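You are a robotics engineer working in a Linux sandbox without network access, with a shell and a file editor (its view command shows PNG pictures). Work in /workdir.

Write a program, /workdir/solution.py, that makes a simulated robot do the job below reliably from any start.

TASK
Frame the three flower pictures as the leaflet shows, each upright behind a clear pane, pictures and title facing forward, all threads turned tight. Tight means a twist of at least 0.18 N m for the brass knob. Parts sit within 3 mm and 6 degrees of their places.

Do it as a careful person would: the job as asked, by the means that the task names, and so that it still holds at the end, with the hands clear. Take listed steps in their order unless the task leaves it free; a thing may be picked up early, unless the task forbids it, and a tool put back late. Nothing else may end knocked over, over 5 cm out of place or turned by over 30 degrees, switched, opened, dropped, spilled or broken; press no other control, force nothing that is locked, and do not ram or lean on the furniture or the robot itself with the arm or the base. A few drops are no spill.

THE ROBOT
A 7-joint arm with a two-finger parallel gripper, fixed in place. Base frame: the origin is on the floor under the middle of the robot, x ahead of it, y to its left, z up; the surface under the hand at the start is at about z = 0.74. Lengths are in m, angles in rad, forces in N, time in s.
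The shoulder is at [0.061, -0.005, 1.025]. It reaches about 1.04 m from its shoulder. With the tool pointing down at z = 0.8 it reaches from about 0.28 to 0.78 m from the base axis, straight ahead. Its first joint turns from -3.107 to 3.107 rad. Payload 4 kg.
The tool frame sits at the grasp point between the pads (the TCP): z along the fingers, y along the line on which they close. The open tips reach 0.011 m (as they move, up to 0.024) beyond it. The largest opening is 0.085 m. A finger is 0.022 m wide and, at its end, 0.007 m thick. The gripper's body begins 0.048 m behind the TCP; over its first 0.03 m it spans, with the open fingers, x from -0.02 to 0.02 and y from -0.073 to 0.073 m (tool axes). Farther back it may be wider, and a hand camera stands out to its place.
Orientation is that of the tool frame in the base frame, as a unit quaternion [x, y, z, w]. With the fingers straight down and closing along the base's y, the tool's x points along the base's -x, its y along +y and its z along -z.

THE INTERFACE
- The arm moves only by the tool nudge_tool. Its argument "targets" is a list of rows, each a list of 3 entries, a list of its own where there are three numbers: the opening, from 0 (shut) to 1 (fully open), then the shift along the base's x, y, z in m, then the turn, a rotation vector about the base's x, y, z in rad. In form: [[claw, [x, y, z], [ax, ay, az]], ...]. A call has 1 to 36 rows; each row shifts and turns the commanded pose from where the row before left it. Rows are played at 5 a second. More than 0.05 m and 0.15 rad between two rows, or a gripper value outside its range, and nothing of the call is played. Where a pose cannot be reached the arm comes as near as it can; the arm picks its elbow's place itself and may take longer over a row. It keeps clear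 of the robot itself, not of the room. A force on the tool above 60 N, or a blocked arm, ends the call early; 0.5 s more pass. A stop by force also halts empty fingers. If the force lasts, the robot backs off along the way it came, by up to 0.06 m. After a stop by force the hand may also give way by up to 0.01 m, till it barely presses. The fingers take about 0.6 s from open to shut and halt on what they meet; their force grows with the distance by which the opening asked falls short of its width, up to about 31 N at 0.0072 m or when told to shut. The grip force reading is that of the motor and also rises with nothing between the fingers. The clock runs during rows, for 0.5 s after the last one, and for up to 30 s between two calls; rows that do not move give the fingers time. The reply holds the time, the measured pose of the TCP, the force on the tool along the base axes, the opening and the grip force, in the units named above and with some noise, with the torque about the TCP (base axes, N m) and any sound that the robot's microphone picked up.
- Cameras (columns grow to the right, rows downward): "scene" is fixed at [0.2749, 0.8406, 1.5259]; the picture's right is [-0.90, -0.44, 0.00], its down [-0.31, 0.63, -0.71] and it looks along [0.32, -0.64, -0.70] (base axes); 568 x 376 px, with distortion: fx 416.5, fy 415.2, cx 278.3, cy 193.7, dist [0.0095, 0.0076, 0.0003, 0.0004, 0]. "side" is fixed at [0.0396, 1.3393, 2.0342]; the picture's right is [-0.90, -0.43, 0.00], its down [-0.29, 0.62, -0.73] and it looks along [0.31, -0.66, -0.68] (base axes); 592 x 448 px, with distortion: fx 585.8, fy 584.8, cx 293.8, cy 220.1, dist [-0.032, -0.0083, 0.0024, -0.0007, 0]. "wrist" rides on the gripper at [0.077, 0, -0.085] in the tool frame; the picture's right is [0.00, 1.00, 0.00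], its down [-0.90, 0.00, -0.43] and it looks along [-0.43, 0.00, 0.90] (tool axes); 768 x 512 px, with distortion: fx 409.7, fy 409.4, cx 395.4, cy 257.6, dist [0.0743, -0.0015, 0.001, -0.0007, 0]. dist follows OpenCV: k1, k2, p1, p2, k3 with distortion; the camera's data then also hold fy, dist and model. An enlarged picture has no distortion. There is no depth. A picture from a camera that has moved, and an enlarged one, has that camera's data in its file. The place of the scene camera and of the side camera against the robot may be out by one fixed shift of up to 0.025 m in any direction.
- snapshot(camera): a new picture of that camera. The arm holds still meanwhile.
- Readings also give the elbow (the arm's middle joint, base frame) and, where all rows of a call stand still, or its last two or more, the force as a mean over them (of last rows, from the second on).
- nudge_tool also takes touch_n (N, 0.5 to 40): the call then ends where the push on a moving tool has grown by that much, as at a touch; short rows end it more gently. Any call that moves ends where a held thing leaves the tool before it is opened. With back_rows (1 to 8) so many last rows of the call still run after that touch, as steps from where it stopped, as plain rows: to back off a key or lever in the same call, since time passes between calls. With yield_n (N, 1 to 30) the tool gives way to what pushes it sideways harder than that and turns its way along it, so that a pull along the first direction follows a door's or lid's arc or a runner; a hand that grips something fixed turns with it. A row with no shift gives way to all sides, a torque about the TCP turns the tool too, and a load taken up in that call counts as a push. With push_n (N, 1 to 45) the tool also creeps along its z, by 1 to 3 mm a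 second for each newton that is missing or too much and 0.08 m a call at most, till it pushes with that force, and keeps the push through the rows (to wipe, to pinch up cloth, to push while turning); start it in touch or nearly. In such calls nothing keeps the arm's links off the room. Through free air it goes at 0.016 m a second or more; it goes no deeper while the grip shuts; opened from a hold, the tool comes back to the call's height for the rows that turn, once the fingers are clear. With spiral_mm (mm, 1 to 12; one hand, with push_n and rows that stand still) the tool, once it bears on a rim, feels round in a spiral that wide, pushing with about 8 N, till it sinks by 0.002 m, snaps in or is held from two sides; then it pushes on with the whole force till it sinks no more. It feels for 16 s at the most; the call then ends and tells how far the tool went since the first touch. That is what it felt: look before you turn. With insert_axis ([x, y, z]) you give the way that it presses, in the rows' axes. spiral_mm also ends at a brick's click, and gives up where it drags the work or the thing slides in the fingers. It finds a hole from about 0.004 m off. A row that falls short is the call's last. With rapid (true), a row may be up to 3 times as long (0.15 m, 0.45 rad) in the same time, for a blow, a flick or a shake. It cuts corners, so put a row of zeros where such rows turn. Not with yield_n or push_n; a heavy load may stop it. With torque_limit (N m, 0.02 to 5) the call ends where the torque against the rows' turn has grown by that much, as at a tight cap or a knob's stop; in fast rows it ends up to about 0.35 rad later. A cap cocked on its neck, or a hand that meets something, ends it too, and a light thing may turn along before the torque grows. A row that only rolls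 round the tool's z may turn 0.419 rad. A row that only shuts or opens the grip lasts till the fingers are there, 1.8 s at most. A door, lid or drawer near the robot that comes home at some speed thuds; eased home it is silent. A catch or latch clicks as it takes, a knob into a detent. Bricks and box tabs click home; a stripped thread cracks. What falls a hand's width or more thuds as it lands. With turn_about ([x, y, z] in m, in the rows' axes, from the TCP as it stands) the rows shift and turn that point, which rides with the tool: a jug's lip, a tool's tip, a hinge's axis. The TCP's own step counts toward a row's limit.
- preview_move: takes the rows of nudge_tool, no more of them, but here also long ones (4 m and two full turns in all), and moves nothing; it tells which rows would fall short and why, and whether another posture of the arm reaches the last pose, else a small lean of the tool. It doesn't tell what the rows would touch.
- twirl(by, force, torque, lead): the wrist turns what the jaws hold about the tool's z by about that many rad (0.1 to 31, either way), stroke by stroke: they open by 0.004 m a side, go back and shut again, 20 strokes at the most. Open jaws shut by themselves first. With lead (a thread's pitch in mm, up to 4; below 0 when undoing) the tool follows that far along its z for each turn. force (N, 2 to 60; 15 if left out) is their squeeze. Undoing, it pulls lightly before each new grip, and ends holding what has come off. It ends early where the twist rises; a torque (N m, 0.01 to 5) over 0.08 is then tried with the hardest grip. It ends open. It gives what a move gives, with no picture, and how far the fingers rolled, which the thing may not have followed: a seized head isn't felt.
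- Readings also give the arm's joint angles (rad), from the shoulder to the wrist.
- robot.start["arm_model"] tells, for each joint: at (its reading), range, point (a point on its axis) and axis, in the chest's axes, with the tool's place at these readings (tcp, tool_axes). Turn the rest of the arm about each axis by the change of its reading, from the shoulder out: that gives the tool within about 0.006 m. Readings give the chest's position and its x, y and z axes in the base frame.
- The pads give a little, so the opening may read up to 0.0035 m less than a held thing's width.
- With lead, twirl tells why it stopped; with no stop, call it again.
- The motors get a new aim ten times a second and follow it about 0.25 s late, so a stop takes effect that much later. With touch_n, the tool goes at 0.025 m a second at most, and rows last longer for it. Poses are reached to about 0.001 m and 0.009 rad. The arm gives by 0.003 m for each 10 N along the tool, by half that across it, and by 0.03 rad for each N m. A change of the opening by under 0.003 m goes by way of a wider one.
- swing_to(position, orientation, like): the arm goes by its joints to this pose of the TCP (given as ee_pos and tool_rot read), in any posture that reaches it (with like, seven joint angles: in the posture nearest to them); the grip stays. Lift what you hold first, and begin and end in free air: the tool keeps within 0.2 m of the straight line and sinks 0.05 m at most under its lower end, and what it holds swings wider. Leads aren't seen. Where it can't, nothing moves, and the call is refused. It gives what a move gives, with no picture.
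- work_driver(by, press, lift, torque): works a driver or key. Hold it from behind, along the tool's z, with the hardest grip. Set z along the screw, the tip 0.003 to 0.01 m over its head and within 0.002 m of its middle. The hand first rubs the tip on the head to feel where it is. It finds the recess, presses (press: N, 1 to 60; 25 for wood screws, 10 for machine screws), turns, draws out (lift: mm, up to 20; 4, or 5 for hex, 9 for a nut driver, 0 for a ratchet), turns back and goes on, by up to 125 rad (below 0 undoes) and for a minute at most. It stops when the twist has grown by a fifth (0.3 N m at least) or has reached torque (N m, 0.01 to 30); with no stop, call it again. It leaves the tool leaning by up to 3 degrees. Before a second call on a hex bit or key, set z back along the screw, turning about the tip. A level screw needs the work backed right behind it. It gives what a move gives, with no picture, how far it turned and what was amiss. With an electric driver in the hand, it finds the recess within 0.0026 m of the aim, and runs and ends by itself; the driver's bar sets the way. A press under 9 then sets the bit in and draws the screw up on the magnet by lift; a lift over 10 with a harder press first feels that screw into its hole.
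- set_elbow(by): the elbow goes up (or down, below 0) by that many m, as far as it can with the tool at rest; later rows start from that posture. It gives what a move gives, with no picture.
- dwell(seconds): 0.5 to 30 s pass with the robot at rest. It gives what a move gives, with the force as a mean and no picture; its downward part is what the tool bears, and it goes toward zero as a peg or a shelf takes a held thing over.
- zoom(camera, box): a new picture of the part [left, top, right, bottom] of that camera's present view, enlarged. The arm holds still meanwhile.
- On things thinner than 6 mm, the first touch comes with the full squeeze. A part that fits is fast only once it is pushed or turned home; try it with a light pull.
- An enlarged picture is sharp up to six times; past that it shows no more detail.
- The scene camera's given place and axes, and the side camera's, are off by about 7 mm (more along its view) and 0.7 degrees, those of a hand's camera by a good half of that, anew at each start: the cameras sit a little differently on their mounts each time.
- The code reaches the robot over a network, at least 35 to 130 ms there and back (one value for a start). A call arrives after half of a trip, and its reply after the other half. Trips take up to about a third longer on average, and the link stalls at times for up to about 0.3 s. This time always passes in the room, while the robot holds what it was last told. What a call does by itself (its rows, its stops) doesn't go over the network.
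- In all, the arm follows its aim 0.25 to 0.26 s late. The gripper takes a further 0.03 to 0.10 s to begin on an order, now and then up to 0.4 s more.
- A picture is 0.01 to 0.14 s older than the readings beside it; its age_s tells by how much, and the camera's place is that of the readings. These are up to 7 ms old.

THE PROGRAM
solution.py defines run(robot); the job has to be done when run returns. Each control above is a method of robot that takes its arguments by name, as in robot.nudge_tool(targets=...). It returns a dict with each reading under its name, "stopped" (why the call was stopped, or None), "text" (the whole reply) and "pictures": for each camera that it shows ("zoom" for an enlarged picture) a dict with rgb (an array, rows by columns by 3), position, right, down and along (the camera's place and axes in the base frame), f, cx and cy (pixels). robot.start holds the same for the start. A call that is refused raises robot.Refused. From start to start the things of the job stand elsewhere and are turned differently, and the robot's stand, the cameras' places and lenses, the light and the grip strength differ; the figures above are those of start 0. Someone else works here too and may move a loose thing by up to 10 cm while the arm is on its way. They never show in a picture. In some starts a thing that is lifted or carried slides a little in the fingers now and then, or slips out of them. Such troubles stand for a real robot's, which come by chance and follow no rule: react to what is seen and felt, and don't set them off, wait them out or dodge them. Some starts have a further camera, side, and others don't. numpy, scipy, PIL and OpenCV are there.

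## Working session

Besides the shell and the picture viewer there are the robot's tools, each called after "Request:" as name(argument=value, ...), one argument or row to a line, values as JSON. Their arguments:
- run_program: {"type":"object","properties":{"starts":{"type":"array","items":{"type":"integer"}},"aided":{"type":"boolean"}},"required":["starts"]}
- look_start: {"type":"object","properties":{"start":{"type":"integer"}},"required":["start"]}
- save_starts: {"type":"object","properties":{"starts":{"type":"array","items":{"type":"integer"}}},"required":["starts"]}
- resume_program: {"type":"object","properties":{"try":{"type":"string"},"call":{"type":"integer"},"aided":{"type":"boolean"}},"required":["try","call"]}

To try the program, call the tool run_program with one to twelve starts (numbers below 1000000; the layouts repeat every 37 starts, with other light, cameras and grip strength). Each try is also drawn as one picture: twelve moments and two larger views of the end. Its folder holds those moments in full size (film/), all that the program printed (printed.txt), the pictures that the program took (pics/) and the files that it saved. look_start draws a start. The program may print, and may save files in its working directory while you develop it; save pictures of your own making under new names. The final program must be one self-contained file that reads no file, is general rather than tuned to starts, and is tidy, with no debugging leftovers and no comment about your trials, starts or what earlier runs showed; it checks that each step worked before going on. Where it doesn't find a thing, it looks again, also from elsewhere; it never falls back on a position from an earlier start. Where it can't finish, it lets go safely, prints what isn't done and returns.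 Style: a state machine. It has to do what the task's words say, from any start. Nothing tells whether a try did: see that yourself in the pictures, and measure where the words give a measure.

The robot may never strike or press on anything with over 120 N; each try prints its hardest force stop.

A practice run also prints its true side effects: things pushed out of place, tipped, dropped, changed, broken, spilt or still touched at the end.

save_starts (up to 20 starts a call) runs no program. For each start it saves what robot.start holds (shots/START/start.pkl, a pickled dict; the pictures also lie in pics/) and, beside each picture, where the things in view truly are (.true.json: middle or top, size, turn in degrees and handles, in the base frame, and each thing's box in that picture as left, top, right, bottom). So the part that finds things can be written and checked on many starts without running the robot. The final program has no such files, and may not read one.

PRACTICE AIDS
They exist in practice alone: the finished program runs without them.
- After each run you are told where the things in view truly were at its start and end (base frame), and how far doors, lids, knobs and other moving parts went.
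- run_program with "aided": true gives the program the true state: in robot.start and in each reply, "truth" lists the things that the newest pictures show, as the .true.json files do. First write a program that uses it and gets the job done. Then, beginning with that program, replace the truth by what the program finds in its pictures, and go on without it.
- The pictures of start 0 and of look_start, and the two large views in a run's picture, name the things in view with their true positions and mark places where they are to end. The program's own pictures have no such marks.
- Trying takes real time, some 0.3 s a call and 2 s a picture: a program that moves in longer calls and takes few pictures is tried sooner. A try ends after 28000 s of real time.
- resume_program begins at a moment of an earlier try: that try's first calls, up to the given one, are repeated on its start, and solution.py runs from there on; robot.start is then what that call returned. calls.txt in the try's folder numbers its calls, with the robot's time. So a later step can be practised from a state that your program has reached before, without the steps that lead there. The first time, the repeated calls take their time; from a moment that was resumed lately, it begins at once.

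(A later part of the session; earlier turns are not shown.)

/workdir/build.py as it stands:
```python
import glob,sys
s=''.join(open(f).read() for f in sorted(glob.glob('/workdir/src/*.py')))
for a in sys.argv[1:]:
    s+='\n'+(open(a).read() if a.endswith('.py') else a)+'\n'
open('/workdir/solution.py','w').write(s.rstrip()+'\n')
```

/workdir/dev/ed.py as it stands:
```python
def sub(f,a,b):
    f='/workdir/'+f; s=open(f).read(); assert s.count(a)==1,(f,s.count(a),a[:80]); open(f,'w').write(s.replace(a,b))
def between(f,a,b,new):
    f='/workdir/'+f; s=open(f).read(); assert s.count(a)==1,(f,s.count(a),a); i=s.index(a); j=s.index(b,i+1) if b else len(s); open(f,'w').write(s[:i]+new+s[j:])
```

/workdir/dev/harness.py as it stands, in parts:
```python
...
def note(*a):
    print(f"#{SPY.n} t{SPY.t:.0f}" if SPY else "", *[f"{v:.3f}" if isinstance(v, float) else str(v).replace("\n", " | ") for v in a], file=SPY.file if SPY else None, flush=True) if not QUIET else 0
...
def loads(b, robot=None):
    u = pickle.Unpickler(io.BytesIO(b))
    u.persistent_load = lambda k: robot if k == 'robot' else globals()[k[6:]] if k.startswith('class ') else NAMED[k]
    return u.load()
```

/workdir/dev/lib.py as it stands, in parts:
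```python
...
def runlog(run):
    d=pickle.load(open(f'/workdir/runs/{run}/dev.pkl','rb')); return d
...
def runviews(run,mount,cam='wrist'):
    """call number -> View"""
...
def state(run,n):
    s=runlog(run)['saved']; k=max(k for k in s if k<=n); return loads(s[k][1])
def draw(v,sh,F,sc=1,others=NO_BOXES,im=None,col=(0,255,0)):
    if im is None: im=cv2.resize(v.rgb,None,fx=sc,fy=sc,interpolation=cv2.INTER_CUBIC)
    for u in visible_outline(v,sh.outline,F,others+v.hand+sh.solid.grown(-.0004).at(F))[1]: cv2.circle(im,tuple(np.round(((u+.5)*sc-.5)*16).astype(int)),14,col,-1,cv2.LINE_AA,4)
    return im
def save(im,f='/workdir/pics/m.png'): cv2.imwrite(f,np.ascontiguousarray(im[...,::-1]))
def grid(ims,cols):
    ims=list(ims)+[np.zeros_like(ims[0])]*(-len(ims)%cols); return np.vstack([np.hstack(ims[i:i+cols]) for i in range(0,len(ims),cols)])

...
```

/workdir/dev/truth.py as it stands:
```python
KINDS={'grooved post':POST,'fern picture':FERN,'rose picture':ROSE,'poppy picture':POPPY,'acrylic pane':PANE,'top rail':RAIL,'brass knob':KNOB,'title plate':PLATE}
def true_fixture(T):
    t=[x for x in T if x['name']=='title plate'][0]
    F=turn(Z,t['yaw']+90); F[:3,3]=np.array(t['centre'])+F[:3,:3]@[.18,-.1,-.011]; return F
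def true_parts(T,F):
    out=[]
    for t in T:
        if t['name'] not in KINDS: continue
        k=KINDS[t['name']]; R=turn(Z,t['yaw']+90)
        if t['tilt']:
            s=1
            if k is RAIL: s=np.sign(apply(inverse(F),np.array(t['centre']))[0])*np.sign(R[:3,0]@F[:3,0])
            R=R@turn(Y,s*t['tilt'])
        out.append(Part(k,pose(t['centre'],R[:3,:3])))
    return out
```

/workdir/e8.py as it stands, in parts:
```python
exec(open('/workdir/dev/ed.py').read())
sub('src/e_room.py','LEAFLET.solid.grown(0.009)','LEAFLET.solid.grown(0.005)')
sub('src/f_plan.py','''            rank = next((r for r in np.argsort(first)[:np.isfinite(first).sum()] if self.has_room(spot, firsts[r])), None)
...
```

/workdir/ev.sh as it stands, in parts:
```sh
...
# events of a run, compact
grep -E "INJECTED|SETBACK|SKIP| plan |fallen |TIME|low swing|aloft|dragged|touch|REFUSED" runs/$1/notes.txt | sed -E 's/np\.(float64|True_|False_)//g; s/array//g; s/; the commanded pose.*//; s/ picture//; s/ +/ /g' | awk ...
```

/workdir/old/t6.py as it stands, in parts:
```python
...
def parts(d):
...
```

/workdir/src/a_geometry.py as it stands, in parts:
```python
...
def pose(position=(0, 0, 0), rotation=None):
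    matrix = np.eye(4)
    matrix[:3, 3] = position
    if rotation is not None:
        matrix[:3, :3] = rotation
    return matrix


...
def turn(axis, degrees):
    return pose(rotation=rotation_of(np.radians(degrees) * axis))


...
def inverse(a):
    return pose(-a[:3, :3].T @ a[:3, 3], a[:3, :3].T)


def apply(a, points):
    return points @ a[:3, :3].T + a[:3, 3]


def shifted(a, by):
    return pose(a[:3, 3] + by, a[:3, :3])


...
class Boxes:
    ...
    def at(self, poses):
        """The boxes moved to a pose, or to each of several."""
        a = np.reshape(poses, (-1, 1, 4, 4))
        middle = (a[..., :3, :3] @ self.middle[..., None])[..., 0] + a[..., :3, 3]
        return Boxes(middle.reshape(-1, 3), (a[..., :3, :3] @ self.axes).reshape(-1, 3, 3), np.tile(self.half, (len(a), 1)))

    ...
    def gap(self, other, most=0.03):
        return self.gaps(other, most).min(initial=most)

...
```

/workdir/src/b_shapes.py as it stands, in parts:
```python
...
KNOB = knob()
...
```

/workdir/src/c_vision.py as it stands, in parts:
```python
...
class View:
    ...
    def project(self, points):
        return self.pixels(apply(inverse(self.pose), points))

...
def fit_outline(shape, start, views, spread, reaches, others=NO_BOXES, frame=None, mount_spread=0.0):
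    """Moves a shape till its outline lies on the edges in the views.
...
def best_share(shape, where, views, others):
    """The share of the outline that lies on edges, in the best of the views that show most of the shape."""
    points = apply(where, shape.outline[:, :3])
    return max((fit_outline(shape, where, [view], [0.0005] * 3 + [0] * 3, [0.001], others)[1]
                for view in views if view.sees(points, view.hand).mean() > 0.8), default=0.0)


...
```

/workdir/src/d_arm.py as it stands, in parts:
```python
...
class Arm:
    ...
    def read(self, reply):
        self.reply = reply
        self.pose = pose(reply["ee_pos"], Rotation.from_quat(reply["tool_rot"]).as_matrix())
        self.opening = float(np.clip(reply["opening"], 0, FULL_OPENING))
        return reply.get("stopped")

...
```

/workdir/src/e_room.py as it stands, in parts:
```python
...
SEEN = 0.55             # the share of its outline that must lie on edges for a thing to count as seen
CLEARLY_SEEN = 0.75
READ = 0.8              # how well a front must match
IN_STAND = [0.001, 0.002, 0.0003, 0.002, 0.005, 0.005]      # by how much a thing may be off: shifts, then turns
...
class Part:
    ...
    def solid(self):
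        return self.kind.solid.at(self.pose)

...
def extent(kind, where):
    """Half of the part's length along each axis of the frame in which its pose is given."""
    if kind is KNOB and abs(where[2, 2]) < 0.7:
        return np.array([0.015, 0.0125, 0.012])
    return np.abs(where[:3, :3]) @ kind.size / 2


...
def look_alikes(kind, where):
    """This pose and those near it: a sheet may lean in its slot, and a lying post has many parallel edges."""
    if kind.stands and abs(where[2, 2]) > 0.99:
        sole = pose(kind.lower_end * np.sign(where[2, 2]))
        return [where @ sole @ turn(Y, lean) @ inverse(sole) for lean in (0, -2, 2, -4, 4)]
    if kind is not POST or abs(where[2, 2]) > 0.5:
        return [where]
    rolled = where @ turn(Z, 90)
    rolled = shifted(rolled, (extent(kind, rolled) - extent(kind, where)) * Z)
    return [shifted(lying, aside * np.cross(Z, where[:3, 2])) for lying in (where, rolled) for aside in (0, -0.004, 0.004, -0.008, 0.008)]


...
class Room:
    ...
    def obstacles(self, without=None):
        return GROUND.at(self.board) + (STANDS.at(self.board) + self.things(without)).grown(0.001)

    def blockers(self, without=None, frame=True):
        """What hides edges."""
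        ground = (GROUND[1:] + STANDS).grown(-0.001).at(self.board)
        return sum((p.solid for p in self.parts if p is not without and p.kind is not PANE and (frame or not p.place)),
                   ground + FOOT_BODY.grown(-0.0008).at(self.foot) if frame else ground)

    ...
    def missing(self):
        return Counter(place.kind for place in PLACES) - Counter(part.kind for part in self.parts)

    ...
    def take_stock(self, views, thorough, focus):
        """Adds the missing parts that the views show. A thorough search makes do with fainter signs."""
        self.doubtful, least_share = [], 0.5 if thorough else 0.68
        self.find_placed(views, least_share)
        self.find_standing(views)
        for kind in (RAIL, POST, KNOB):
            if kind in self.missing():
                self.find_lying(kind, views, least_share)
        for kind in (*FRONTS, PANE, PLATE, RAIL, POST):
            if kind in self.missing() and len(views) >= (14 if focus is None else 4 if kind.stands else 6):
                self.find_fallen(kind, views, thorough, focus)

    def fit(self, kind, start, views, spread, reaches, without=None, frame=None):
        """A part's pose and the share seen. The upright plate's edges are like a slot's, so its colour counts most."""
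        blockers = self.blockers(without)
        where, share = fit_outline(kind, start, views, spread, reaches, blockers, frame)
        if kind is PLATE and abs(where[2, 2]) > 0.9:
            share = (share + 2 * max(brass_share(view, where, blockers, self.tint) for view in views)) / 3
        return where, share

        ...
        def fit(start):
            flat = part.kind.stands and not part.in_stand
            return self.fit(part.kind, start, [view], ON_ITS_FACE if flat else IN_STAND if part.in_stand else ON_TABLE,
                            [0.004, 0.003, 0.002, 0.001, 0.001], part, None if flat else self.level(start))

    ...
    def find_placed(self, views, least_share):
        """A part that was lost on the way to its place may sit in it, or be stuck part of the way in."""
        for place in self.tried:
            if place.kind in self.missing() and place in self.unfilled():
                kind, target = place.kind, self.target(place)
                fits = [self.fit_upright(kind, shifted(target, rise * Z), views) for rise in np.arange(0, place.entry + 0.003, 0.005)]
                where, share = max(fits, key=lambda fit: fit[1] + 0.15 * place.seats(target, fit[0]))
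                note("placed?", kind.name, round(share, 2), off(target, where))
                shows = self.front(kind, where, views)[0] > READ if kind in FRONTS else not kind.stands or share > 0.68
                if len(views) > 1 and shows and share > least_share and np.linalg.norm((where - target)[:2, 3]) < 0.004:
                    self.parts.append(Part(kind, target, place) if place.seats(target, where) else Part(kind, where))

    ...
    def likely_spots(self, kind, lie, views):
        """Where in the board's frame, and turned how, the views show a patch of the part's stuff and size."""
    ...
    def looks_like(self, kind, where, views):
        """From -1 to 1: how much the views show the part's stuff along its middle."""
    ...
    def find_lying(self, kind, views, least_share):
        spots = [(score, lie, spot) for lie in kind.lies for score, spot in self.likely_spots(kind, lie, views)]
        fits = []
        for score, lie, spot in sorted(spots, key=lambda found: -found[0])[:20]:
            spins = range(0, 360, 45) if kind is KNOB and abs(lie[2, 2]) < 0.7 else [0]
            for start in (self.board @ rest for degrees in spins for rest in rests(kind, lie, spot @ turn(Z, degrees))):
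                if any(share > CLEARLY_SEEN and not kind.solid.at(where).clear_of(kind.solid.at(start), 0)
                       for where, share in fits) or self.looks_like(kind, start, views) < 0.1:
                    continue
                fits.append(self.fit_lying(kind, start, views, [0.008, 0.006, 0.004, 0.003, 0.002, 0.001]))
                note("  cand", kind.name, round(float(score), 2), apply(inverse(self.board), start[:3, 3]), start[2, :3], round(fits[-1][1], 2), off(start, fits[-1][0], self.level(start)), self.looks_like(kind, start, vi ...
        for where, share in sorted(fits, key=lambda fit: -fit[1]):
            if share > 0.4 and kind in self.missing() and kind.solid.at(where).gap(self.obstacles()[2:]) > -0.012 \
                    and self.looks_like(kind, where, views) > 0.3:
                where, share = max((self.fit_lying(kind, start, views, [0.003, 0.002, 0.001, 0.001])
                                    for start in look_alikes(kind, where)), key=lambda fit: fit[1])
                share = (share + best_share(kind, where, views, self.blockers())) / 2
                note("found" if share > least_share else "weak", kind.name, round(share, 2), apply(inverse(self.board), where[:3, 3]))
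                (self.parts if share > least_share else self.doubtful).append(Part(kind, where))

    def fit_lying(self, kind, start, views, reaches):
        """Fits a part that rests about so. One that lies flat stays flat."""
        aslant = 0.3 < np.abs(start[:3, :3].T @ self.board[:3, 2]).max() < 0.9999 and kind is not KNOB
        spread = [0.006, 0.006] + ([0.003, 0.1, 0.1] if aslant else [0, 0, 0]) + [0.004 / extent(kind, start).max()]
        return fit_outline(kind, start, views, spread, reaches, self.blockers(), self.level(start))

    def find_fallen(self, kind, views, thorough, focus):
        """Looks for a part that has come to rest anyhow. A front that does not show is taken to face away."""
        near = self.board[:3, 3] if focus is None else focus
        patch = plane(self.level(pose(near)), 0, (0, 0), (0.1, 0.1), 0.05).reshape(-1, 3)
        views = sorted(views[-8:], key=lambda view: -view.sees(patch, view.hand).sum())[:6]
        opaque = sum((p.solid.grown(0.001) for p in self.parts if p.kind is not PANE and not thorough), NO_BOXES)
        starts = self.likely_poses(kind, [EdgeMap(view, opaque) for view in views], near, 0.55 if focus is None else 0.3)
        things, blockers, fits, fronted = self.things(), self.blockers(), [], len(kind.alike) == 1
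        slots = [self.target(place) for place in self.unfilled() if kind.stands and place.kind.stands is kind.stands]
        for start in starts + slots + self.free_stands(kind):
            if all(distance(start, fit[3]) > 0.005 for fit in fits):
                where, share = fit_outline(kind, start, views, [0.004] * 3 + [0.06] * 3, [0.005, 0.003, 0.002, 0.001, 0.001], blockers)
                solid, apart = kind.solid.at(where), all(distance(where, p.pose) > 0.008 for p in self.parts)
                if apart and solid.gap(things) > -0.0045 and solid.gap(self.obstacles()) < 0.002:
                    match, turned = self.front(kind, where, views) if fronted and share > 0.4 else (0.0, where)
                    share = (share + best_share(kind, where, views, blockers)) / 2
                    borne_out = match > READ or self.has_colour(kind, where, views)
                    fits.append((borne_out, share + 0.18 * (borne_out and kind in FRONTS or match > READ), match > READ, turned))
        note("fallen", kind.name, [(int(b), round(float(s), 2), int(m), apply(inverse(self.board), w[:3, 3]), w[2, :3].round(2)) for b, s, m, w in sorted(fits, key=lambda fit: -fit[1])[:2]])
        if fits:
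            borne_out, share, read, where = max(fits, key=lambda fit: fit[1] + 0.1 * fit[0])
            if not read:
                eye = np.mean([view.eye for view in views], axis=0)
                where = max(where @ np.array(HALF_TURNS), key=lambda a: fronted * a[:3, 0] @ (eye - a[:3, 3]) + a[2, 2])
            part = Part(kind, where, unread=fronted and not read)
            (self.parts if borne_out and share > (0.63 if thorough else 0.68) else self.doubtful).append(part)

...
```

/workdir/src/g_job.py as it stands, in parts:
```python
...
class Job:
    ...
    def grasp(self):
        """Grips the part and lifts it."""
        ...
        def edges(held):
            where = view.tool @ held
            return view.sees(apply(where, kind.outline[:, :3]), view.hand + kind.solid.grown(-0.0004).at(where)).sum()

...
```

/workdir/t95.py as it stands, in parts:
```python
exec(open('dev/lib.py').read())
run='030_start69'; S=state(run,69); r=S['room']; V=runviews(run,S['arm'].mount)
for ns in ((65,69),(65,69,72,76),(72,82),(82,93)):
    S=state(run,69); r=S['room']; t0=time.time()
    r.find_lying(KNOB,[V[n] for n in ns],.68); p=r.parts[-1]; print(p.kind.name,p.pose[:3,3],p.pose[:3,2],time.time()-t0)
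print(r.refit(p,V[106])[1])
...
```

```bash
cd /workdir && cat > t96.py <<'E'
exec(open('dev/lib.py').read())
run='030_start69'; S=state(run,69); r=S['room']; V=runviews(run,S['arm'].mount)
QUIET=1
r.find_lying(KNOB,[V[82],V[93]],.68); p=r.parts.pop(); W=p.pose
W,s=fit_outline(KNOB,W,[V[n] for n in (65,69,72,76,82,93,106)],[.002]*3+[.1]*3,[.002,.001,.001],r.blockers()); print(s,apply(inverse(r.board),W[:3,3]),W[:3,2])
ims=[]
for n in (65,69,72,76,82,93,106):
    print(n,round(best_share(KNOB,W,[V[n]],r.blockers()),2),round(r.fit_lying(KNOB,W,[V[n]],[.001,.001])[1],2), round(np.linalg.norm(V[n].eye-W[:3,3]),2))
    v=V[n]; sc=6; im=draw(v,KNOB,W,sc); u=((v.project(W[None,:3,3])[0]+.5)*sc).astype(int); ims.append(cv2.getRectSubPix(im,(300,300),(float(u[0]),float(u[1]))))
print(r.fit_lying(KNOB,W,[V[65],V[69]],[.001,.001])[1],r.fit_lying(KNOB,W,[V[65],V[69]],[.003,.002,.001,.001])[1],r.fit_lying(KNOB,W,[V[65],V[69]],[0.008, 0.006, 0.004, 0.003, 0.002, 0.001])[1])
save(grid(ims,4))
E
python t96.py; cat src/c_vision.py | sed -n 75,200p
```

```text
0.7288120939021936 [-0.182 -0.085  0.013] [ 0.009 -1.    -0.022]
65 0.7 0.92 0.47
69 0.81 0.86 0.43
72 0.85 0.74 0.45
76 0.68 0.67 0.4
82 0.7 0.86 0.41
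93 0.86 0.82 0.4
106 0.55 0.58 0.21
0.7661469428998484 0.745996166348618 0.7686309763579873
        mask = np.zeros(self.rgb.shape[:2], np.uint8)
        local = apply(inverse(self.pose), boxes.corners())
        pixels = self.pixels(local[local[..., 2].min(1) > 0.005].reshape(-1, 3))
        for corners in np.round(pixels).astype(np.int32).reshape(-1, 8, 2):
            cv2.fillConvexPoly(mask, cv2.convexHull(corners), 1)
        return mask

    def sample(self, image, pixels):
        grid = pixels.astype(np.float32)
        return cv2.remap(image, grid[..., 0], grid[..., 1], cv2.INTER_LINEAR, borderMode=cv2.BORDER_REPLICATE)

    def edges_near(self, pixels, normals, reach):
        """For each pixel, how far along its normal the best edge lies, and how strong it is."""
        steps = np.arange(-np.ceil(reach) - 1, np.ceil(reach) + 1.1, 0.5)
        across = pixels[:, None] + steps[:, None] * normals[:, None]
        along = (normals[:, ::-1] * (1, -1))[:, None]
        profile = np.array([sum(self.sample(layer, across + k * along) for k in range(-2, 3)) / 5 for layer in self.layers])
        slope = profile[:, :, 2:] - profile[:, :, :-2]
        grey = slope.mean(3, keepdims=True)
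        strength = np.linalg.norm(grey + 2 * (slope - grey), axis=3).min(0)
        before, here, after = strength[:, :-2], strength[:, 1:-1], strength[:, 2:]
        merit = ((here > before) & (here >= after)) * here * np.exp(-(steps[2:-2] / reach) ** 2)
        best = (np.arange(len(pixels)), merit.argmax(1))
        before, here, after = before[best], here[best], after[best]
        offset = steps[2:-2][best[1]] + 0.25 * (before - after) / np.minimum(before - 2 * here + after, -1e-6)
        return offset, here * (merit[best] > 0)


DIRECTIONS = 12     # of edges in a picture that are told apart
UNSEEN = 0.3        # the support for an edge where a view does not show it


def stroke(direction, half):
    """A small picture of a straight line through its middle."""
    image, reach = np.zeros((2 * half + 1,) * 2, np.uint8), half * np.array([np.cos(direction), np.sin(direction)])
    return cv2.line(image, *(np.round(half + s * reach).astype(int) for s in (-1, 1)), 1)


class EdgeMap:
    """The straight edges of one view, outside the known things, for a quick and rough test of many poses."""

    def __init__(self, view, known):
        self.view, covered = view, view.cover(view.hand.grown(0.002) + known) > 0
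        image, strengths, crests = 2 * view.log - view.log.mean(2, keepdims=True), [], []
        rightward, downward = (cv2.Sobel(image, -1, dx, 1 - dx, scale=1 / 8) for dx in (1, 0))
        for direction in np.arange(DIRECTIONS) * np.pi / DIRECTIONS:
            along = np.float32(stroke(direction, 4))
            slope = cv2.filter2D(cv2.addWeighted(downward, np.cos(direction), rightward, -np.sin(direction), 0), -1, along / along.sum())
            strengths.append(cv2.sqrt(cv2.transform(slope * slope, np.ones((1, 3)))))
            crests.append(strengths[-1] >= cv2.dilate(strengths[-1], stroke(direction + np.pi / 2, 2)))
        least, self.maps = 0.9 * functools.reduce(np.maximum, strengths), np.empty((DIRECTIONS, *covered.shape), np.float16)
        for layer, strength, crest in zip(self.maps, strengths, crests):
            marks = np.clip(strength / 0.04 - 0.2, 0, 1) * (crest & (strength > least))
            layer[:] = cv2.blur(cv2.dilate(marks, np.ones((5, 5))), (3, 3))
        self.maps[:, covered] = self.maps[:, [0, -1]] = self.maps[:, :, [0, -1]] = UNSEEN
        finder = cv2.createLineSegmentDetector()
        found = [finder.detect(np.uint8(np.clip(128 + 200 * (tint - np.median(tint)), 0, 255)))[0]
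                 for tint in np.moveaxis(view.log @ TINTS[:, :2] * (0.6, 1), 2, 0)]
        ends = np.vstack([np.empty((0, 2, 2))] + [pieces.reshape(-1, 2, 2) for pieces in found if pieces is not None])
        column, row = np.clip(ends.mean(1), 0, view.size - 1).astype(int).T
        self.pieces = ends[(np.linalg.norm(ends[:, 1] - ends[:, 0], axis=1) > 25) & ~covered[row, column]]

    def support(self, starts, stops):
        """From 0 to 1 for each straight line in space: how much of it lies on edges."""
        a, b = self.view.project(starts), self.view.project(stops)
        direction = np.round(np.arctan2(*(b - a).T[::-1]) * DIRECTIONS / np.pi).astype(int) % DIRECTIONS
        column, row = np.clip(a + np.linspace(0.08, 0.92, 8)[:, None, None] * (b - a) + 0.5, 0, self.view.size - 1).astype(int).T
        return self.maps[direction[:, None], row, column].mean(1, dtype=float)


def edges_in_space(maps, levels, lengths, wanted):
    """Where between these levels the other views place each view's straight pieces: (support, start, stop), the best first."""
    found = []
    for edge_map in maps:
        eye, others = edge_map.view.eye, [other for other in maps if other is not edge_map]
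        for rays in edge_map.view.rays(edge_map.pieces.reshape(-1, 2)).reshape(-1, 2, 3):
            starts, stops = eye + rays[:, None] * ((levels - eye[2]) / np.minimum(rays[:, 2:], -0.05))[..., None]
            spans = np.linalg.norm(starts[:, None] - stops, axis=2)
            i, j = np.nonzero((spans > lengths[0]) & (spans < lengths[1]) & wanted(starts)[:, None] & wanted(stops))
            if len(i):
                support = sum(other.support(starts[i], stops[j]) for other in others) / len(others)
                found.append((support.max(), starts[i[support.argmax()]], stops[j[support.argmax()]]))
    return sorted(found, key=lambda edge: -edge[0])


def faces_along(size, start, stop):
    """The poses, finely spaced, of a face of this size across y and z that has the line from start to stop on an edge."""
    along, length, poses = unit(stop - start), np.linalg.norm(stop - start), []
    level, rolls = unit(np.cross(Z + 0.01 * X, along)), np.radians(np.arange(0, 360, 3))[:, None]
    inward = np.cos(rolls) * level + np.sin(rolls) * np.cross(along, level)
    for side, other in ((1, 2), (2, 1)):
        faces = np.tile(np.eye(4), (len(rolls), 1, 1))
        faces[:, :3, side], faces[:, :3, other], faces[:, :3, 3] = along, inward, (start + stop + size[other] * inward) / 2
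        faces[:, :3, 0] = np.cross(faces[:, :3, 1], faces[:, :3, 2])
        slack = (size[side] - length) / 2 + 0.003
        poses += [pose(slide * along) @ faces for slide in np.arange(-slack, slack + 0.002, 0.004)]
    return np.vstack(poses)


def face_corners(size, poses):
    return poses[:, None, :3, 3] + np.einsum("nij,kj->nki", poses[:, :3, :3], size / 2 * ((0, 1, 1), (0, 1, -1), (0, -1, -1), (0, -1, 1)))


def face_support(maps, size, poses):
    """From 0 to 1 for each pose of a face: how well all its four edges show."""
    corners = face_corners(size, poses)
    lines = corners.reshape(-1, 3), np.roll(corners, 1, axis=1).reshape(-1, 3)
    return np.sqrt(sum(edge_map.support(*lines) for edge_map in maps) / len(maps)).reshape(-1, 4).mean(1) ** 2


def visible_outline(view, outline, where, boxes):
    """The outline's points that the view shows, with their normals in the picture and their size of a pixel."""
    points, tangents = apply(where, outline[:, :3]), outline[:, 3:6] @ where[:3, :3].T
    side = np.cross(tangents, unit(points - view.eye))
    points = points + outline[:, 6:] * unit(side)
    seen = view.sees(points, boxes) & (np.linalg.norm(side, axis=1) > 0.12)
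    points, tangents = points[seen], tangents[seen]
    pixels = view.project(points)
    normals = unit(view.project(points + 1e-4 * tangents) - pixels)[:, ::-1] * (1, -1)
    return points, pixels, normals, (points - view.eye) @ view.pose[:3, 2] / view.focal[0]


def fit_outline(shape, start, views, spread, reaches, others=NO_BOXES, frame=None, mount_spread=0.0):
    """Moves a shape till its outline lies on the edges in the views.

    spread: how far it may be from start, as three shifts and three turns in frame (its own if
```

View /workdir/pics/m.png

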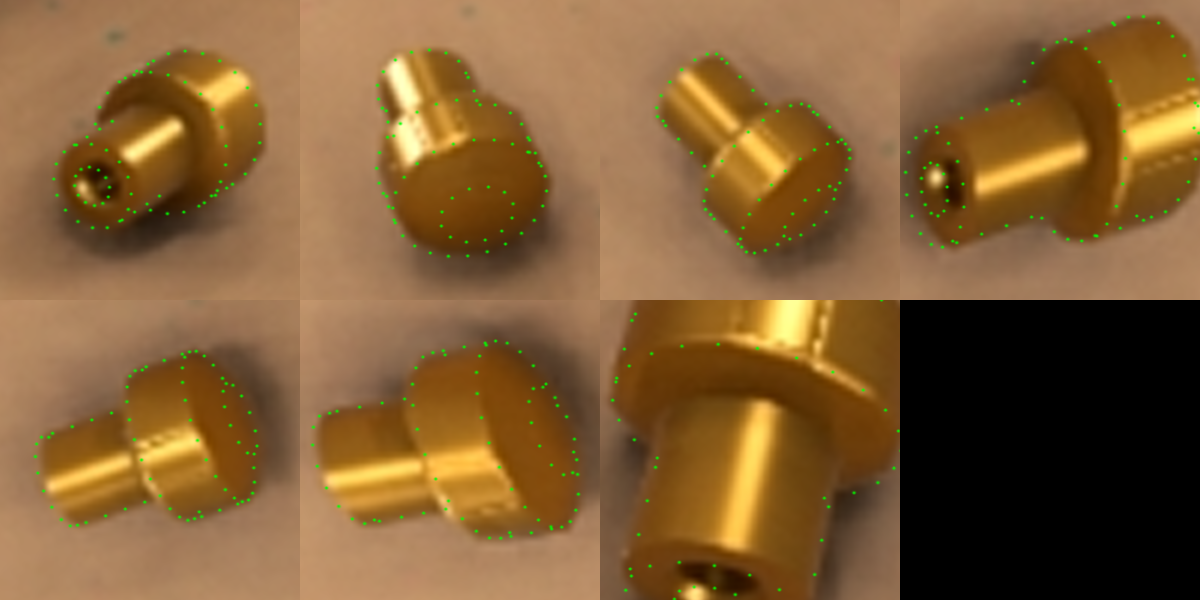

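```bash
cd /workdir && python - <<'E'
exec(open('/workdir/dev/ed.py').read())
sub('src/e_room.py','''    """This pose and those near it: a sheet may lean in its slot, and a lying post has many parallel edges."""
''','''    """Poses near this one: a sheet may lean in its slot, a knob lie level or tipped, and a post has many parallel edges."""
    if kind is KNOB and abs(where[2, 2]) < 0.7:
        heading = np.degrees(np.arctan2(where[1, 2], where[0, 2]))
        return [shifted(turn(Z, heading + aside) @ shifted(lie, along * X), where[:3, 3])
                for lie in kind.lies[1:3] for aside in (0, -20, 20) for along in (0, -0.003, 0.003)]
''')
sub('src/e_room.py','return np.array([0.015, 0.0125, 0.012])','return np.array([0.015, 0.0125, 0.0123])')
E
python t95.py
```

```text
 found knob 0.820 [-0.181 -0.087  0.012]
knob [0.483 0.088 0.764] [ 0.034 -0.999  0.   ] 0.7155230045318604
 weak knob 0.590 [-0.181 -0.092  0.015]
 weak knob 0.640 [-0.182 -0.085  0.012]
 weak knob 0.670 [-0.182 -0.086  0.012]
 weak knob 0.640 [-0.182 -0.085  0.012]
 weak knob 0.640 [-0.182 -0.085  0.012]
 weak knob 0.530 [-0.182 -0.09   0.012]
 weak knob 0.550 [-0.184 -0.091  0.012]
 weak knob 0.520 [-0.181 -0.084  0.012]
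 weak knob 0.520 [-0.182 -0.09   0.012]
 weak knob 0.540 [-0.182 -0.09   0.012]
 weak knob 0.520 [-0.182 -0.086  0.015]
 weak knob 0.490 [-0.18  -0.09   0.012]
 weak knob 0.450 [-0.183 -0.092  0.012]
 weak knob 0.450 [-0.178 -0.09   0.012]
 weak knob 0.490 [-0.185 -0.087  0.012]
knob [ 0.415 -0.157  0.755] [ 0. -0.  1.] 5.11864447593689
 found knob 0.810 [-0.182 -0.085  0.012]
knob [0.483 0.09  0.764] [ 0.012 -1.     0.   ] 0.8400743007659912
 found knob 0.830 [-0.182 -0.085  0.012]
knob [0.483 0.09  0.764] [ 0.008 -1.    -0.   ] 0.7633378505706787
 other? 0.713 0.749 [0.0 -0.1 -0.0 | -0 0 -0]
0.7125341626167653
None
0.3 [ 0.415 -0.157  0.755] [0.665 0.319 0.915]
1.6988160355968251 [0.483 0.09  0.764] [0.471 0.116 0.767] 75
```

```bash
cd /workdir && python - <<'E'
exec(open('/workdir/dev/ed.py').read())
between('src/e_room.py','        for where, share in sorted(fits, key=lambda fit: -fit[1]):\n            if share > 0.4 and kind in self.missing()','    def fit_lying','''        for where, share in sorted(fits, key=lambda fit: -fit[1]):
            if share > 0.4 and self.admits(kind, where) and self.looks_like(kind, where, views) > 0.3:
                where, share = max((self.fit_lying(kind, start, views, [0.003, 0.002, 0.001, 0.001])
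                                    for start in look_alikes(kind, where)), key=lambda fit: fit[1])
                share = (share + best_share(kind, where, views, self.blockers())) / 2
                note("found" if share > least_share else "weak", kind.name, round(share, 2), apply(inverse(self.board), where[:3, 3]))
                if share > WELL_SEEN:
                    self.parts.append(Part(kind, where))
                else:
                    faint.append((where, share))
        for where, share in sorted(faint, key=lambda fit: -fit[1]):
            if self.admits(kind, where):
                (self.parts if share > least_share else self.doubtful).append(Part(kind, where))

    def admits(self, kind, where):
        """Whether such a part is missing and nothing else is known to be at this pose."""
        return kind in self.missing() and kind.solid.at(where).gap(self.obstacles()[2:]) > -0.012

''')
sub('src/e_room.py','''self.likely_spots(kind, lie, views)]
        fits = []
''','''self.likely_spots(kind, lie, views)]
        fits, faint = [], []
''')
sub('src/e_room.py','CLEARLY_SEEN = 0.75\n','WELL_SEEN = 0.68\nCLEARLY_SEEN = 0.75\n')
sub('src/e_room.py','0.5 if thorough else 0.68','0.5 if thorough else WELL_SEEN')
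sub('src/e_room.py','not kind.stands or share > 0.68','not kind.stands or share > WELL_SEEN')
sub('src/e_room.py','(0.63 if thorough else 0.68)','(0.63 if thorough else WELL_SEEN)')
E
cat > t97.py <<'E'
exec(open('dev/lib.py').read())
import re
rows=[]
for f in sorted(glob.glob('runs/0[23]*/dev.pkl')):
    run=f.split('/')[1]; txt=open(f'runs/{run}/notes.txt').read()
    if 'INJECTED' in txt or run<'024': continue
    d=runlog(run); ks=sorted(d['saved']); out=''
    for i,k in enumerate(ks[:-1]):
        if d['saved'][k][0]=='carry':
            try: S=loads(d['saved'][k][1])
            except Exception as e: continue
            t=S['transfer']; nxt=d['saved'][ks[i+1]][0]
            op=[c[3]['opening'] for c in d['log'] if k<c[0]<=ks[i+1] and 'opening' in c[3]]
            lost=bool(op) and op[-1]<t.grasp.width-.005
            rows.append((t.part.kind.name,round(t.grasp.cost,1),round(t.grasp.width,3),lost)); out+=t.part.kind.name[0:2].upper() if lost else '.'
    print(run,out)
c=Counter(r[:3] for r in rows); l=Counter(r[:3] for r in rows if r[3])
for k in sorted(c): print(k,l[k],c[k])
E
python t97.py
```

```text
024_start16 ...................
024_start19 ................
024_start20 ..PO.
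024_start21 ......................
024_start22 ................
024_start23 .................
024_start24 ...................
024_start25 ...............TI..
025_start19 .
025_start21 .
025_start23 .
025_start24 .
025_start4 .
025_start9 .
026_start26 .................
026_start27 .................
026_start28 .....................
026_start29 .................
026_start30 ................
026_start31 .................
026_start32 .................
026_start33 ...................
028_start53 .....PO..FEFE..FE
028_start57 ................TI
028_start60 .................
028_start65 
028_start67 .................
028_start69 ...................
030_start52 ...PO.PO
030_start53 .PO.....PO
030_start65 ....PO.
030_start69 ..
('fern picture', 0.0, 0.081) 1 19
('fern picture', 1.0, 0.081) 0 1
('fern picture', np.float64(1.5), np.float64(0.081)) 1 1
('fern picture', np.float64(1.7), np.float64(0.081)) 1 1
('knob', 0.0, 0.025) 0 42
('knob', 0.5, 0.025) 0 1
('knob', 1, 0.015) 0 2
('pane', 0.0, 0.081) 0 57
('poppy picture', 0.0, 0.081) 0 22
('post', 0.0, 0.022) 4 74
('post', 0.0, 0.028) 1 26
('post', 0.3, 0.022) 1 42
('post', 1.0, 0.022) 0 1
('post', 2.0, 0.022) 1 1
('post', np.float64(4.0), np.float64(0.022)) 0 1
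('rose picture', 0.0, 0.081) 0 20
('title plate', 0.9, 0.07) 2 29
('title plate', np.float64(1.1), np.float64(0.07)) 0 1
('title plate', np.float64(1.8), np.float64(0.07)) 0 2
('title plate', np.float64(2.0), np.float64(0.07)) 0 1
('top rail', 0.0, 0.032) 0 17
('top rail', 0.4, 0.032) 0 19
('top rail', 0.8, 0.032) 0 1
('top rail', np.float64(6.7), np.float64(0.033)) 0 1
('top rail', np.float64(6.8), np.float64(0.034)) 0 1
```

```bash
cd /workdir && python t95.py | grep -v weak && python build.py dev/truth.py dev/harness.py LIMIT=2600 dev/run2.py
```

```text
 found knob 0.820 [-0.181 -0.087  0.012]
knob [0.483 0.088 0.764] [ 0.034 -0.999  0.   ] 0.7708461284637451
knob [ 0.415 -0.157  0.755] [ 0. -0.  1.] 5.518496990203857
 found knob 0.810 [-0.182 -0.085  0.012]
knob [0.483 0.09  0.764] [ 0.012 -1.     0.   ] 0.8653764724731445
 found knob 0.830 [-0.182 -0.085  0.012]
knob [0.483 0.09  0.764] [ 0.008 -1.    -0.   ] 0.8476159572601318
 other? 0.713 0.749 [0.0 -0.1 -0.0 | -0 0 -0]
0.7125341626167653
None
0.3 [ 0.415 -0.157  0.755] [0.665 0.319 0.915]
1.6988160355968251 [0.483 0.09  0.764] [0.471 0.116 0.767] 75
```

Request:
run_program(
  starts=[53,52,65,69],
  aided=true,
)

```text
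start 53: the program ran to its end; ended at 1247 s after 698 calls; force stops 0; side effects: none; picture: runs/031_start53/film.png
truly, at the start (base frame, m): grooved post middle [0.412, 0.07, 0.766], turned -90.0 degrees; grooved post middle [0.412, 0.015, 0.766], turned -90.0 degrees; grooved post middle [0.412, -0.04, 0.766], turned -90.0 degrees; grooved post middle [0.412, -0.095, 0.766], turned -90.0 degrees; fern picture middle [0.495, 0.615, 0.808], turned -90.0 degrees; acrylic pane middle [0.525, -0.015, 0.808], turned -90.0 degrees; rose picture middle [0.385, 0.545, 0.808], turned -90.0 degrees; acrylic pane middle [0.58, -0.015, 0.808], turned -90.0 degrees; poppy picture middle [0.605, 0.535, 0.808], turned -90.0 degrees; acrylic pane middle [0.635, -0.015, 0.808], turned -90.0 degrees; top rail middle [0.685, 0.301, 0.755], turned -89.0 degrees; title plate middle [0.385, 0.375, 0.763], turned -90.0 degrees; brass knob middle [0.481, 0.32, 0.767], turned -158.0 degrees; brass knob middle [0.39, 0.301, 0.767], turned 32.0 degrees; framing board middle [0.505, 0.275, 0.753], turned -90.0 degrees; frame foot middle [0.557, 0.275, 0.831], turned -90.0 degrees
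truly, at the end (base frame, m): grooved post middle [0.565, 0.324, 0.829], turned -89.0 degrees; grooved post middle [0.565, 0.228, 0.829], turned -92.0 degrees; grooved post middle [0.565, 0.132, 0.829], turned -91.0 degrees; grooved post middle [0.565, 0.42, 0.829], turned -92.0 degrees; fern picture middle [0.572, 0.372, 0.828], turned -90.0 degrees; acrylic pane middle [0.558, 0.372, 0.828], turned -90.0 degrees; rose picture middle [0.572, 0.275, 0.828], turned -90.0 degrees; acrylic pane middle [0.558, 0.18, 0.828], turned -90.0 degrees; poppy picture middle [0.571, 0.179, 0.828], turned -90.0 degrees; acrylic pane middle [0.559, 0.276, 0.828], turned -90.0 degrees; top rail middle [0.565, 0.276, 0.893], turned -90.0 degrees; title plate middle [0.527, 0.276, 0.783], turned -90.0 degrees; brass knob middle [0.565, 0.132, 0.915], turned 82.0 degrees; brass knob middle [0.565, 0.42, 0.915], turned -14.0 degrees; frame foot middle [0.557, 0.276, 0.831], turned -90.0 degrees; framing board middle [0.505, 0.275, 0.753], turned -90.0 degrees
The frame is built.

start 52: the program ran to its end; ended at 972 s after 555 calls; force stops 0; side effects: none; picture: runs/031_start52/film.png
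truly, at the start (base frame, m): grooved post middle [0.512, 0.02, 0.766], turned -90.0 degrees; grooved post middle [0.512, -0.035, 0.766], turned -90.0 degrees; grooved post middle [0.512, -0.09, 0.766], turned -90.0 degrees; grooved post middle [0.512, -0.145, 0.766], turned -90.0 degrees; fern picture middle [0.595, 0.565, 0.808], turned -90.0 degrees; acrylic pane middle [0.625, -0.065, 0.808], turned -90.0 degrees; rose picture middle [0.485, 0.495, 0.808], turned -90.0 degrees; acrylic pane middle [0.68, -0.065, 0.808], turned -90.0 degrees; poppy picture middle [0.705, 0.485, 0.808], turned -90.0 degrees; acrylic pane middle [0.735, -0.065, 0.808], turned -90.0 degrees; top rail middle [0.428, 0.27, 0.757], turned -85.0 degrees; title plate middle [0.485, 0.325, 0.763], turned -90.0 degrees; brass knob middle [0.748, 0.036, 0.767], turned 112.0 degrees; brass knob middle [0.468, 0.067, 0.767], turned 140.0 degrees; framing board middle [0.605, 0.225, 0.753], turned -90.0 degrees; frame foot middle [0.657, 0.225, 0.831], turned -90.0 degrees
truly, at the end (base frame, m): grooved post middle [0.665, 0.37, 0.829], turned -89.0 degrees; grooved post middle [0.665, 0.177, 0.829], turned -90.0 degrees; grooved post middle [0.665, 0.082, 0.829], turned -89.0 degrees; grooved post middle [0.665, 0.274, 0.829], turned -91.0 degrees; fern picture middle [0.672, 0.322, 0.828], turned -90.0 degrees; acrylic pane middle [0.658, 0.225, 0.828], turned -90.0 degrees; rose picture middle [0.671, 0.226, 0.828], turned -90.0 degrees; acrylic pane middle [0.658, 0.322, 0.828], turned -90.0 degrees; poppy picture middle [0.671, 0.13, 0.828], turned -90.0 degrees; acrylic pane middle [0.658, 0.13, 0.828], turned -89.0 degrees; top rail middle [0.666, 0.226, 0.893], turned -90.0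 degrees; title plate middle [0.627, 0.226, 0.783], turned -90.0 degrees; brass knob middle [0.665, 0.082, 0.915], turned 3.0 degrees; brass knob middle [0.665, 0.37, 0.915], turned 91.0 degrees; frame foot middle [0.657, 0.226, 0.831], turned -90.0 degrees; framing board middle [0.605, 0.225, 0.753], turned -90.0 degrees
The frame is built.

start 65: the program ran to its end; ended at 1512 s after 907 calls; force stops 0; side effects: none; picture: runs/031_start65/film.png
truly, at the start (base frame, m): grooved post middle [0.412, 0.02, 0.766], turned -90.0 degrees; grooved post middle [0.412, -0.035, 0.766], turned -90.0 degrees; grooved post middle [0.412, -0.09, 0.766], turned -90.0 degrees; grooved post middle [0.412, -0.145, 0.766], turned -90.0 degrees; fern picture middle [0.495, 0.565, 0.808], turned -90.0 degrees; acrylic pane middle [0.525, -0.065, 0.808], turned -90.0 degrees; rose picture middle [0.385, 0.495, 0.808], turned -90.0 degrees; acrylic pane middle [0.58, -0.065, 0.808], turned -90.0 degrees; poppy picture middle [0.605, 0.485, 0.808], turned -90.0 degrees; acrylic pane middle [0.635, -0.065, 0.808], turned -90.0 degrees; top rail middle [0.46, 0.225, 0.759], turned -90.0 degrees; title plate middle [0.385, 0.325, 0.763], turned -90.0 degrees; brass knob middle [0.417, 0.42, 0.767], turned 108.0 degrees; brass knob middle [0.719, 0.05, 0.755], turned -146.0 degrees; frame foot middle [0.557, 0.225, 0.831], turned -90.0 degrees; framing board middle [0.505, 0.225, 0.753], turned -90.0 degrees
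truly, at the end (base frame, m): grooved post middle [0.565, 0.37, 0.829], turned -89.0 degrees; grooved post middle [0.565, 0.178, 0.829], turned 90.0 degrees; grooved post middle [0.564, 0.082, 0.829], turned 89.0 degrees; grooved post middle [0.564, 0.274, 0.829], turned -89.0 degrees; fern picture middle [0.571, 0.322, 0.828], turned -90.0 degrees; acrylic pane middle [0.558, 0.322, 0.828], turned -90.0 degrees; rose picture middle [0.571, 0.226, 0.828], turned -90.0 degrees; acrylic pane middle [0.558, 0.226, 0.828], turned -90.0 degrees; poppy picture middle [0.571, 0.129, 0.828], turned -90.0 degrees; acrylic pane middle [0.558, 0.13, 0.828], turned -90.0 degrees; top rail middle [0.565, 0.225, 0.893], turned 90.0 degrees; title plate middle [0.527, 0.225, 0.783], turned -90.0 degrees; brass knob middle [0.565, 0.37, 0.915], turned -2.0 degrees; brass knob middle [0.564, 0.082, 0.915], turned -95.0 degrees; frame foot middle [0.557, 0.226, 0.831], turned -90.0 degrees; framing board middle [0.505, 0.225, 0.753], turned -90.0 degrees
The frame is built.

start 69: the program ran to its end; ended at 1116 s after 630 calls; force stops 0; side effects: none; picture: runs/031_start69/film.png
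truly, at the start (base frame, m): grooved post middle [0.512, -0.03, 0.766], turned -90.0 degrees; grooved post middle [0.512, -0.085, 0.766], turned -90.0 degrees; grooved post middle [0.512, -0.14, 0.766], turned -90.0 degrees; grooved post middle [0.512, -0.195, 0.766], turned -90.0 degrees; fern picture middle [0.595, 0.515, 0.808], turned -90.0 degrees; acrylic pane middle [0.625, -0.115, 0.808], turned -90.0 degrees; rose picture middle [0.485, 0.445, 0.808], turned -90.0 degrees; acrylic pane middle [0.68, -0.115, 0.808], turned -90.0 degrees; poppy picture middle [0.705, 0.435, 0.808], turned -90.0 degrees; acrylic pane middle [0.735, -0.115, 0.808], turned -90.0 degrees; top rail middle [0.56, 0.175, 0.759], turned -90.0 degrees; title plate middle [0.485, 0.275, 0.763], turned -90.0 degrees; brass knob middle [0.415, -0.157, 0.755], turned -6.0 degrees; brass knob middle [0.412, -0.273, 0.755], turned 154.0 degrees; framing board middle [0.605, 0.175, 0.753], turned -90.0 degrees; frame foot middle [0.657, 0.175, 0.831], turned -90.0 degrees
truly, at the end (base frame, m): grooved post middle [0.665, 0.32, 0.829], turned -89.0 degrees; grooved post middle [0.665, 0.031, 0.829], turned -91.0 degrees; grooved post middle [0.665, 0.128, 0.829], turned -90.0 degrees; grooved post middle [0.665, 0.224, 0.829], turned 89.0 degrees; fern picture middle [0.671, 0.272, 0.828], turned -90.0 degrees; acrylic pane middle [0.659, 0.272, 0.828], turned -90.0 degrees; rose picture middle [0.671, 0.176, 0.828], turned -90.0 degrees; acrylic pane middle [0.658, 0.176, 0.828], turned -90.0 degrees; poppy picture middle [0.671, 0.079, 0.828], turned -90.0 degrees; acrylic pane middle [0.658, 0.079, 0.828], turned -90.0 degrees; top rail middle [0.665, 0.177, 0.893], turned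 -90.0 degrees; title plate middle [0.627, 0.177, 0.783], turned -90.0 degrees; brass knob middle [0.665, 0.32, 0.915], turned -54.0 degrees; brass knob middle [0.665, 0.032, 0.915], turned 141.0 degrees; frame foot middle [0.657, 0.176, 0.831], turned -90.0 degrees; framing board middle [0.605, 0.175, 0.753], turned -90.0 degrees
The frame is built.
```

```bash
cd /workdir && cp -r src old/src_031 && for s in 53 52 65 69; do echo == $s; grep -E "ERR|SETBACK|plan DRAG|aloft|REFUSED|fallen|SOUND|tilt inf" runs/031_start$s/notes.txt | sed -E 's/np\.(float64|True_|False_)//g; s/array//g; s/; the commanded pose.*//; s/ picture//; s/ +/ /g'| cut -c1-140; echo nf $(grep -c "not found" runs/031_start$s/notes.txt) tryagain $(grep -c "try_again" runs/031_start$s/notes.txt) foot $(grep -c "check foot" runs/031_start$s/notes.txt); grep firm runs/031_start$s/notes.txt | sed -E 's/firm \[[^]]*\]/firm/' | cut -c1-30 | tr '\n' ' '; echo; done
```

```text
== 53
#34 t78 plan top rail [0.12 0.026 0.003] to [-0.132 0.038 0.007] tilt inf cost 10.709 fall 0.006 0.011
#327 t562 SETBACK in verify the pane is not where it was put
#514 t914 SETBACK in try_again the knob slipped out of the fingers
#545 t972 REFUSED swing_to it found no way there; nothing moved
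nf 3 tryagain 5 foot 4
#472 t848    firm 0.339 [ 0.32 #658 t1171    firm 0.310 [-0.2 
== 52
#35 t85 ERR poppy [ 0.3 1.2 -1.6]
nf 1 tryagain 0 foot 2
#419 t727    firm 0.343 [ 0.24 #512 t896    firm 0.318 [ 0.44 
== 65
#49 t116 fallen top rail [(1, 0.47, 0, ([-0.105, 0. , 0.007]), ([-0.01, 0. , -1. ])), (0, 0.45, 0, ([-0.068, -0.393, -0.005]), ([-0.11, -0. 
#202 t383 SETBACK in carry the arm was stopped in row 7: the held thing left the tool
#209 t393 plan DRAG post [-0.145 0.284 0.014] [ 0.049 -0.035 -0. ] [ 0. 0. -1.]
#230 t436 plan DRAG post [-0.145 0.285 0.014] [ 0.043 0.014 -0. ] [ 0. 0. -1.]
#258 t494 plan DRAG post [-0.146 0.285 0.014] [0.009 0.029 0. ] [ 0. 0. -1.]
#281 t542 plan post [-0.144 0.285 0.014] to [-0.174 -0.332 0.057] tilt inf cost 9.024 fall 0.000 0.006
#292 t562 SETBACK in grasp the fingers missed the post
#300 t580 plan post [-0.147 0.284 0.014] to [-0.174 -0.332 0.057] tilt inf cost 7.577 fall 0.000 0.006
#498 t886 SETBACK in approach the top rail is not where it was
#668 t1146 plan knob [ 0.154 -0.175 0.003] to [-0.192 -0.087 0.012] tilt inf cost 5.041 fall 0.000 0.024
#727 t1256 SOUND heard: thud
#727 t1256 SETBACK in carry the arm was stopped in row 18: the held thing left the tool
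nf 13 tryagain 1 foot 4
#617 t1102    firm 0.239 [ 0.1 #640 t1122    firm 0.239 [-0.1 #663 t1142    firm 0.247 [ 0.1 #829 t1420    firm 0.266 [0.34 #852 t1440    firm 0.251 [ 0.1 #875 t1460    firm 0.287 [ 0.0 
== 69
#41 t96 plan knob [-0.254 -0.449 0.003] to [-0.192 -0.087 0.012] tilt inf cost 5.115 fall 0.000 0.024
nf 3 tryagain 1 foot 2
#451 t804    firm 0.290 [1.144 #463 t815    firm 0.324 [ 0.28 #584 t1029    firm 0.300 [-0.5 
```

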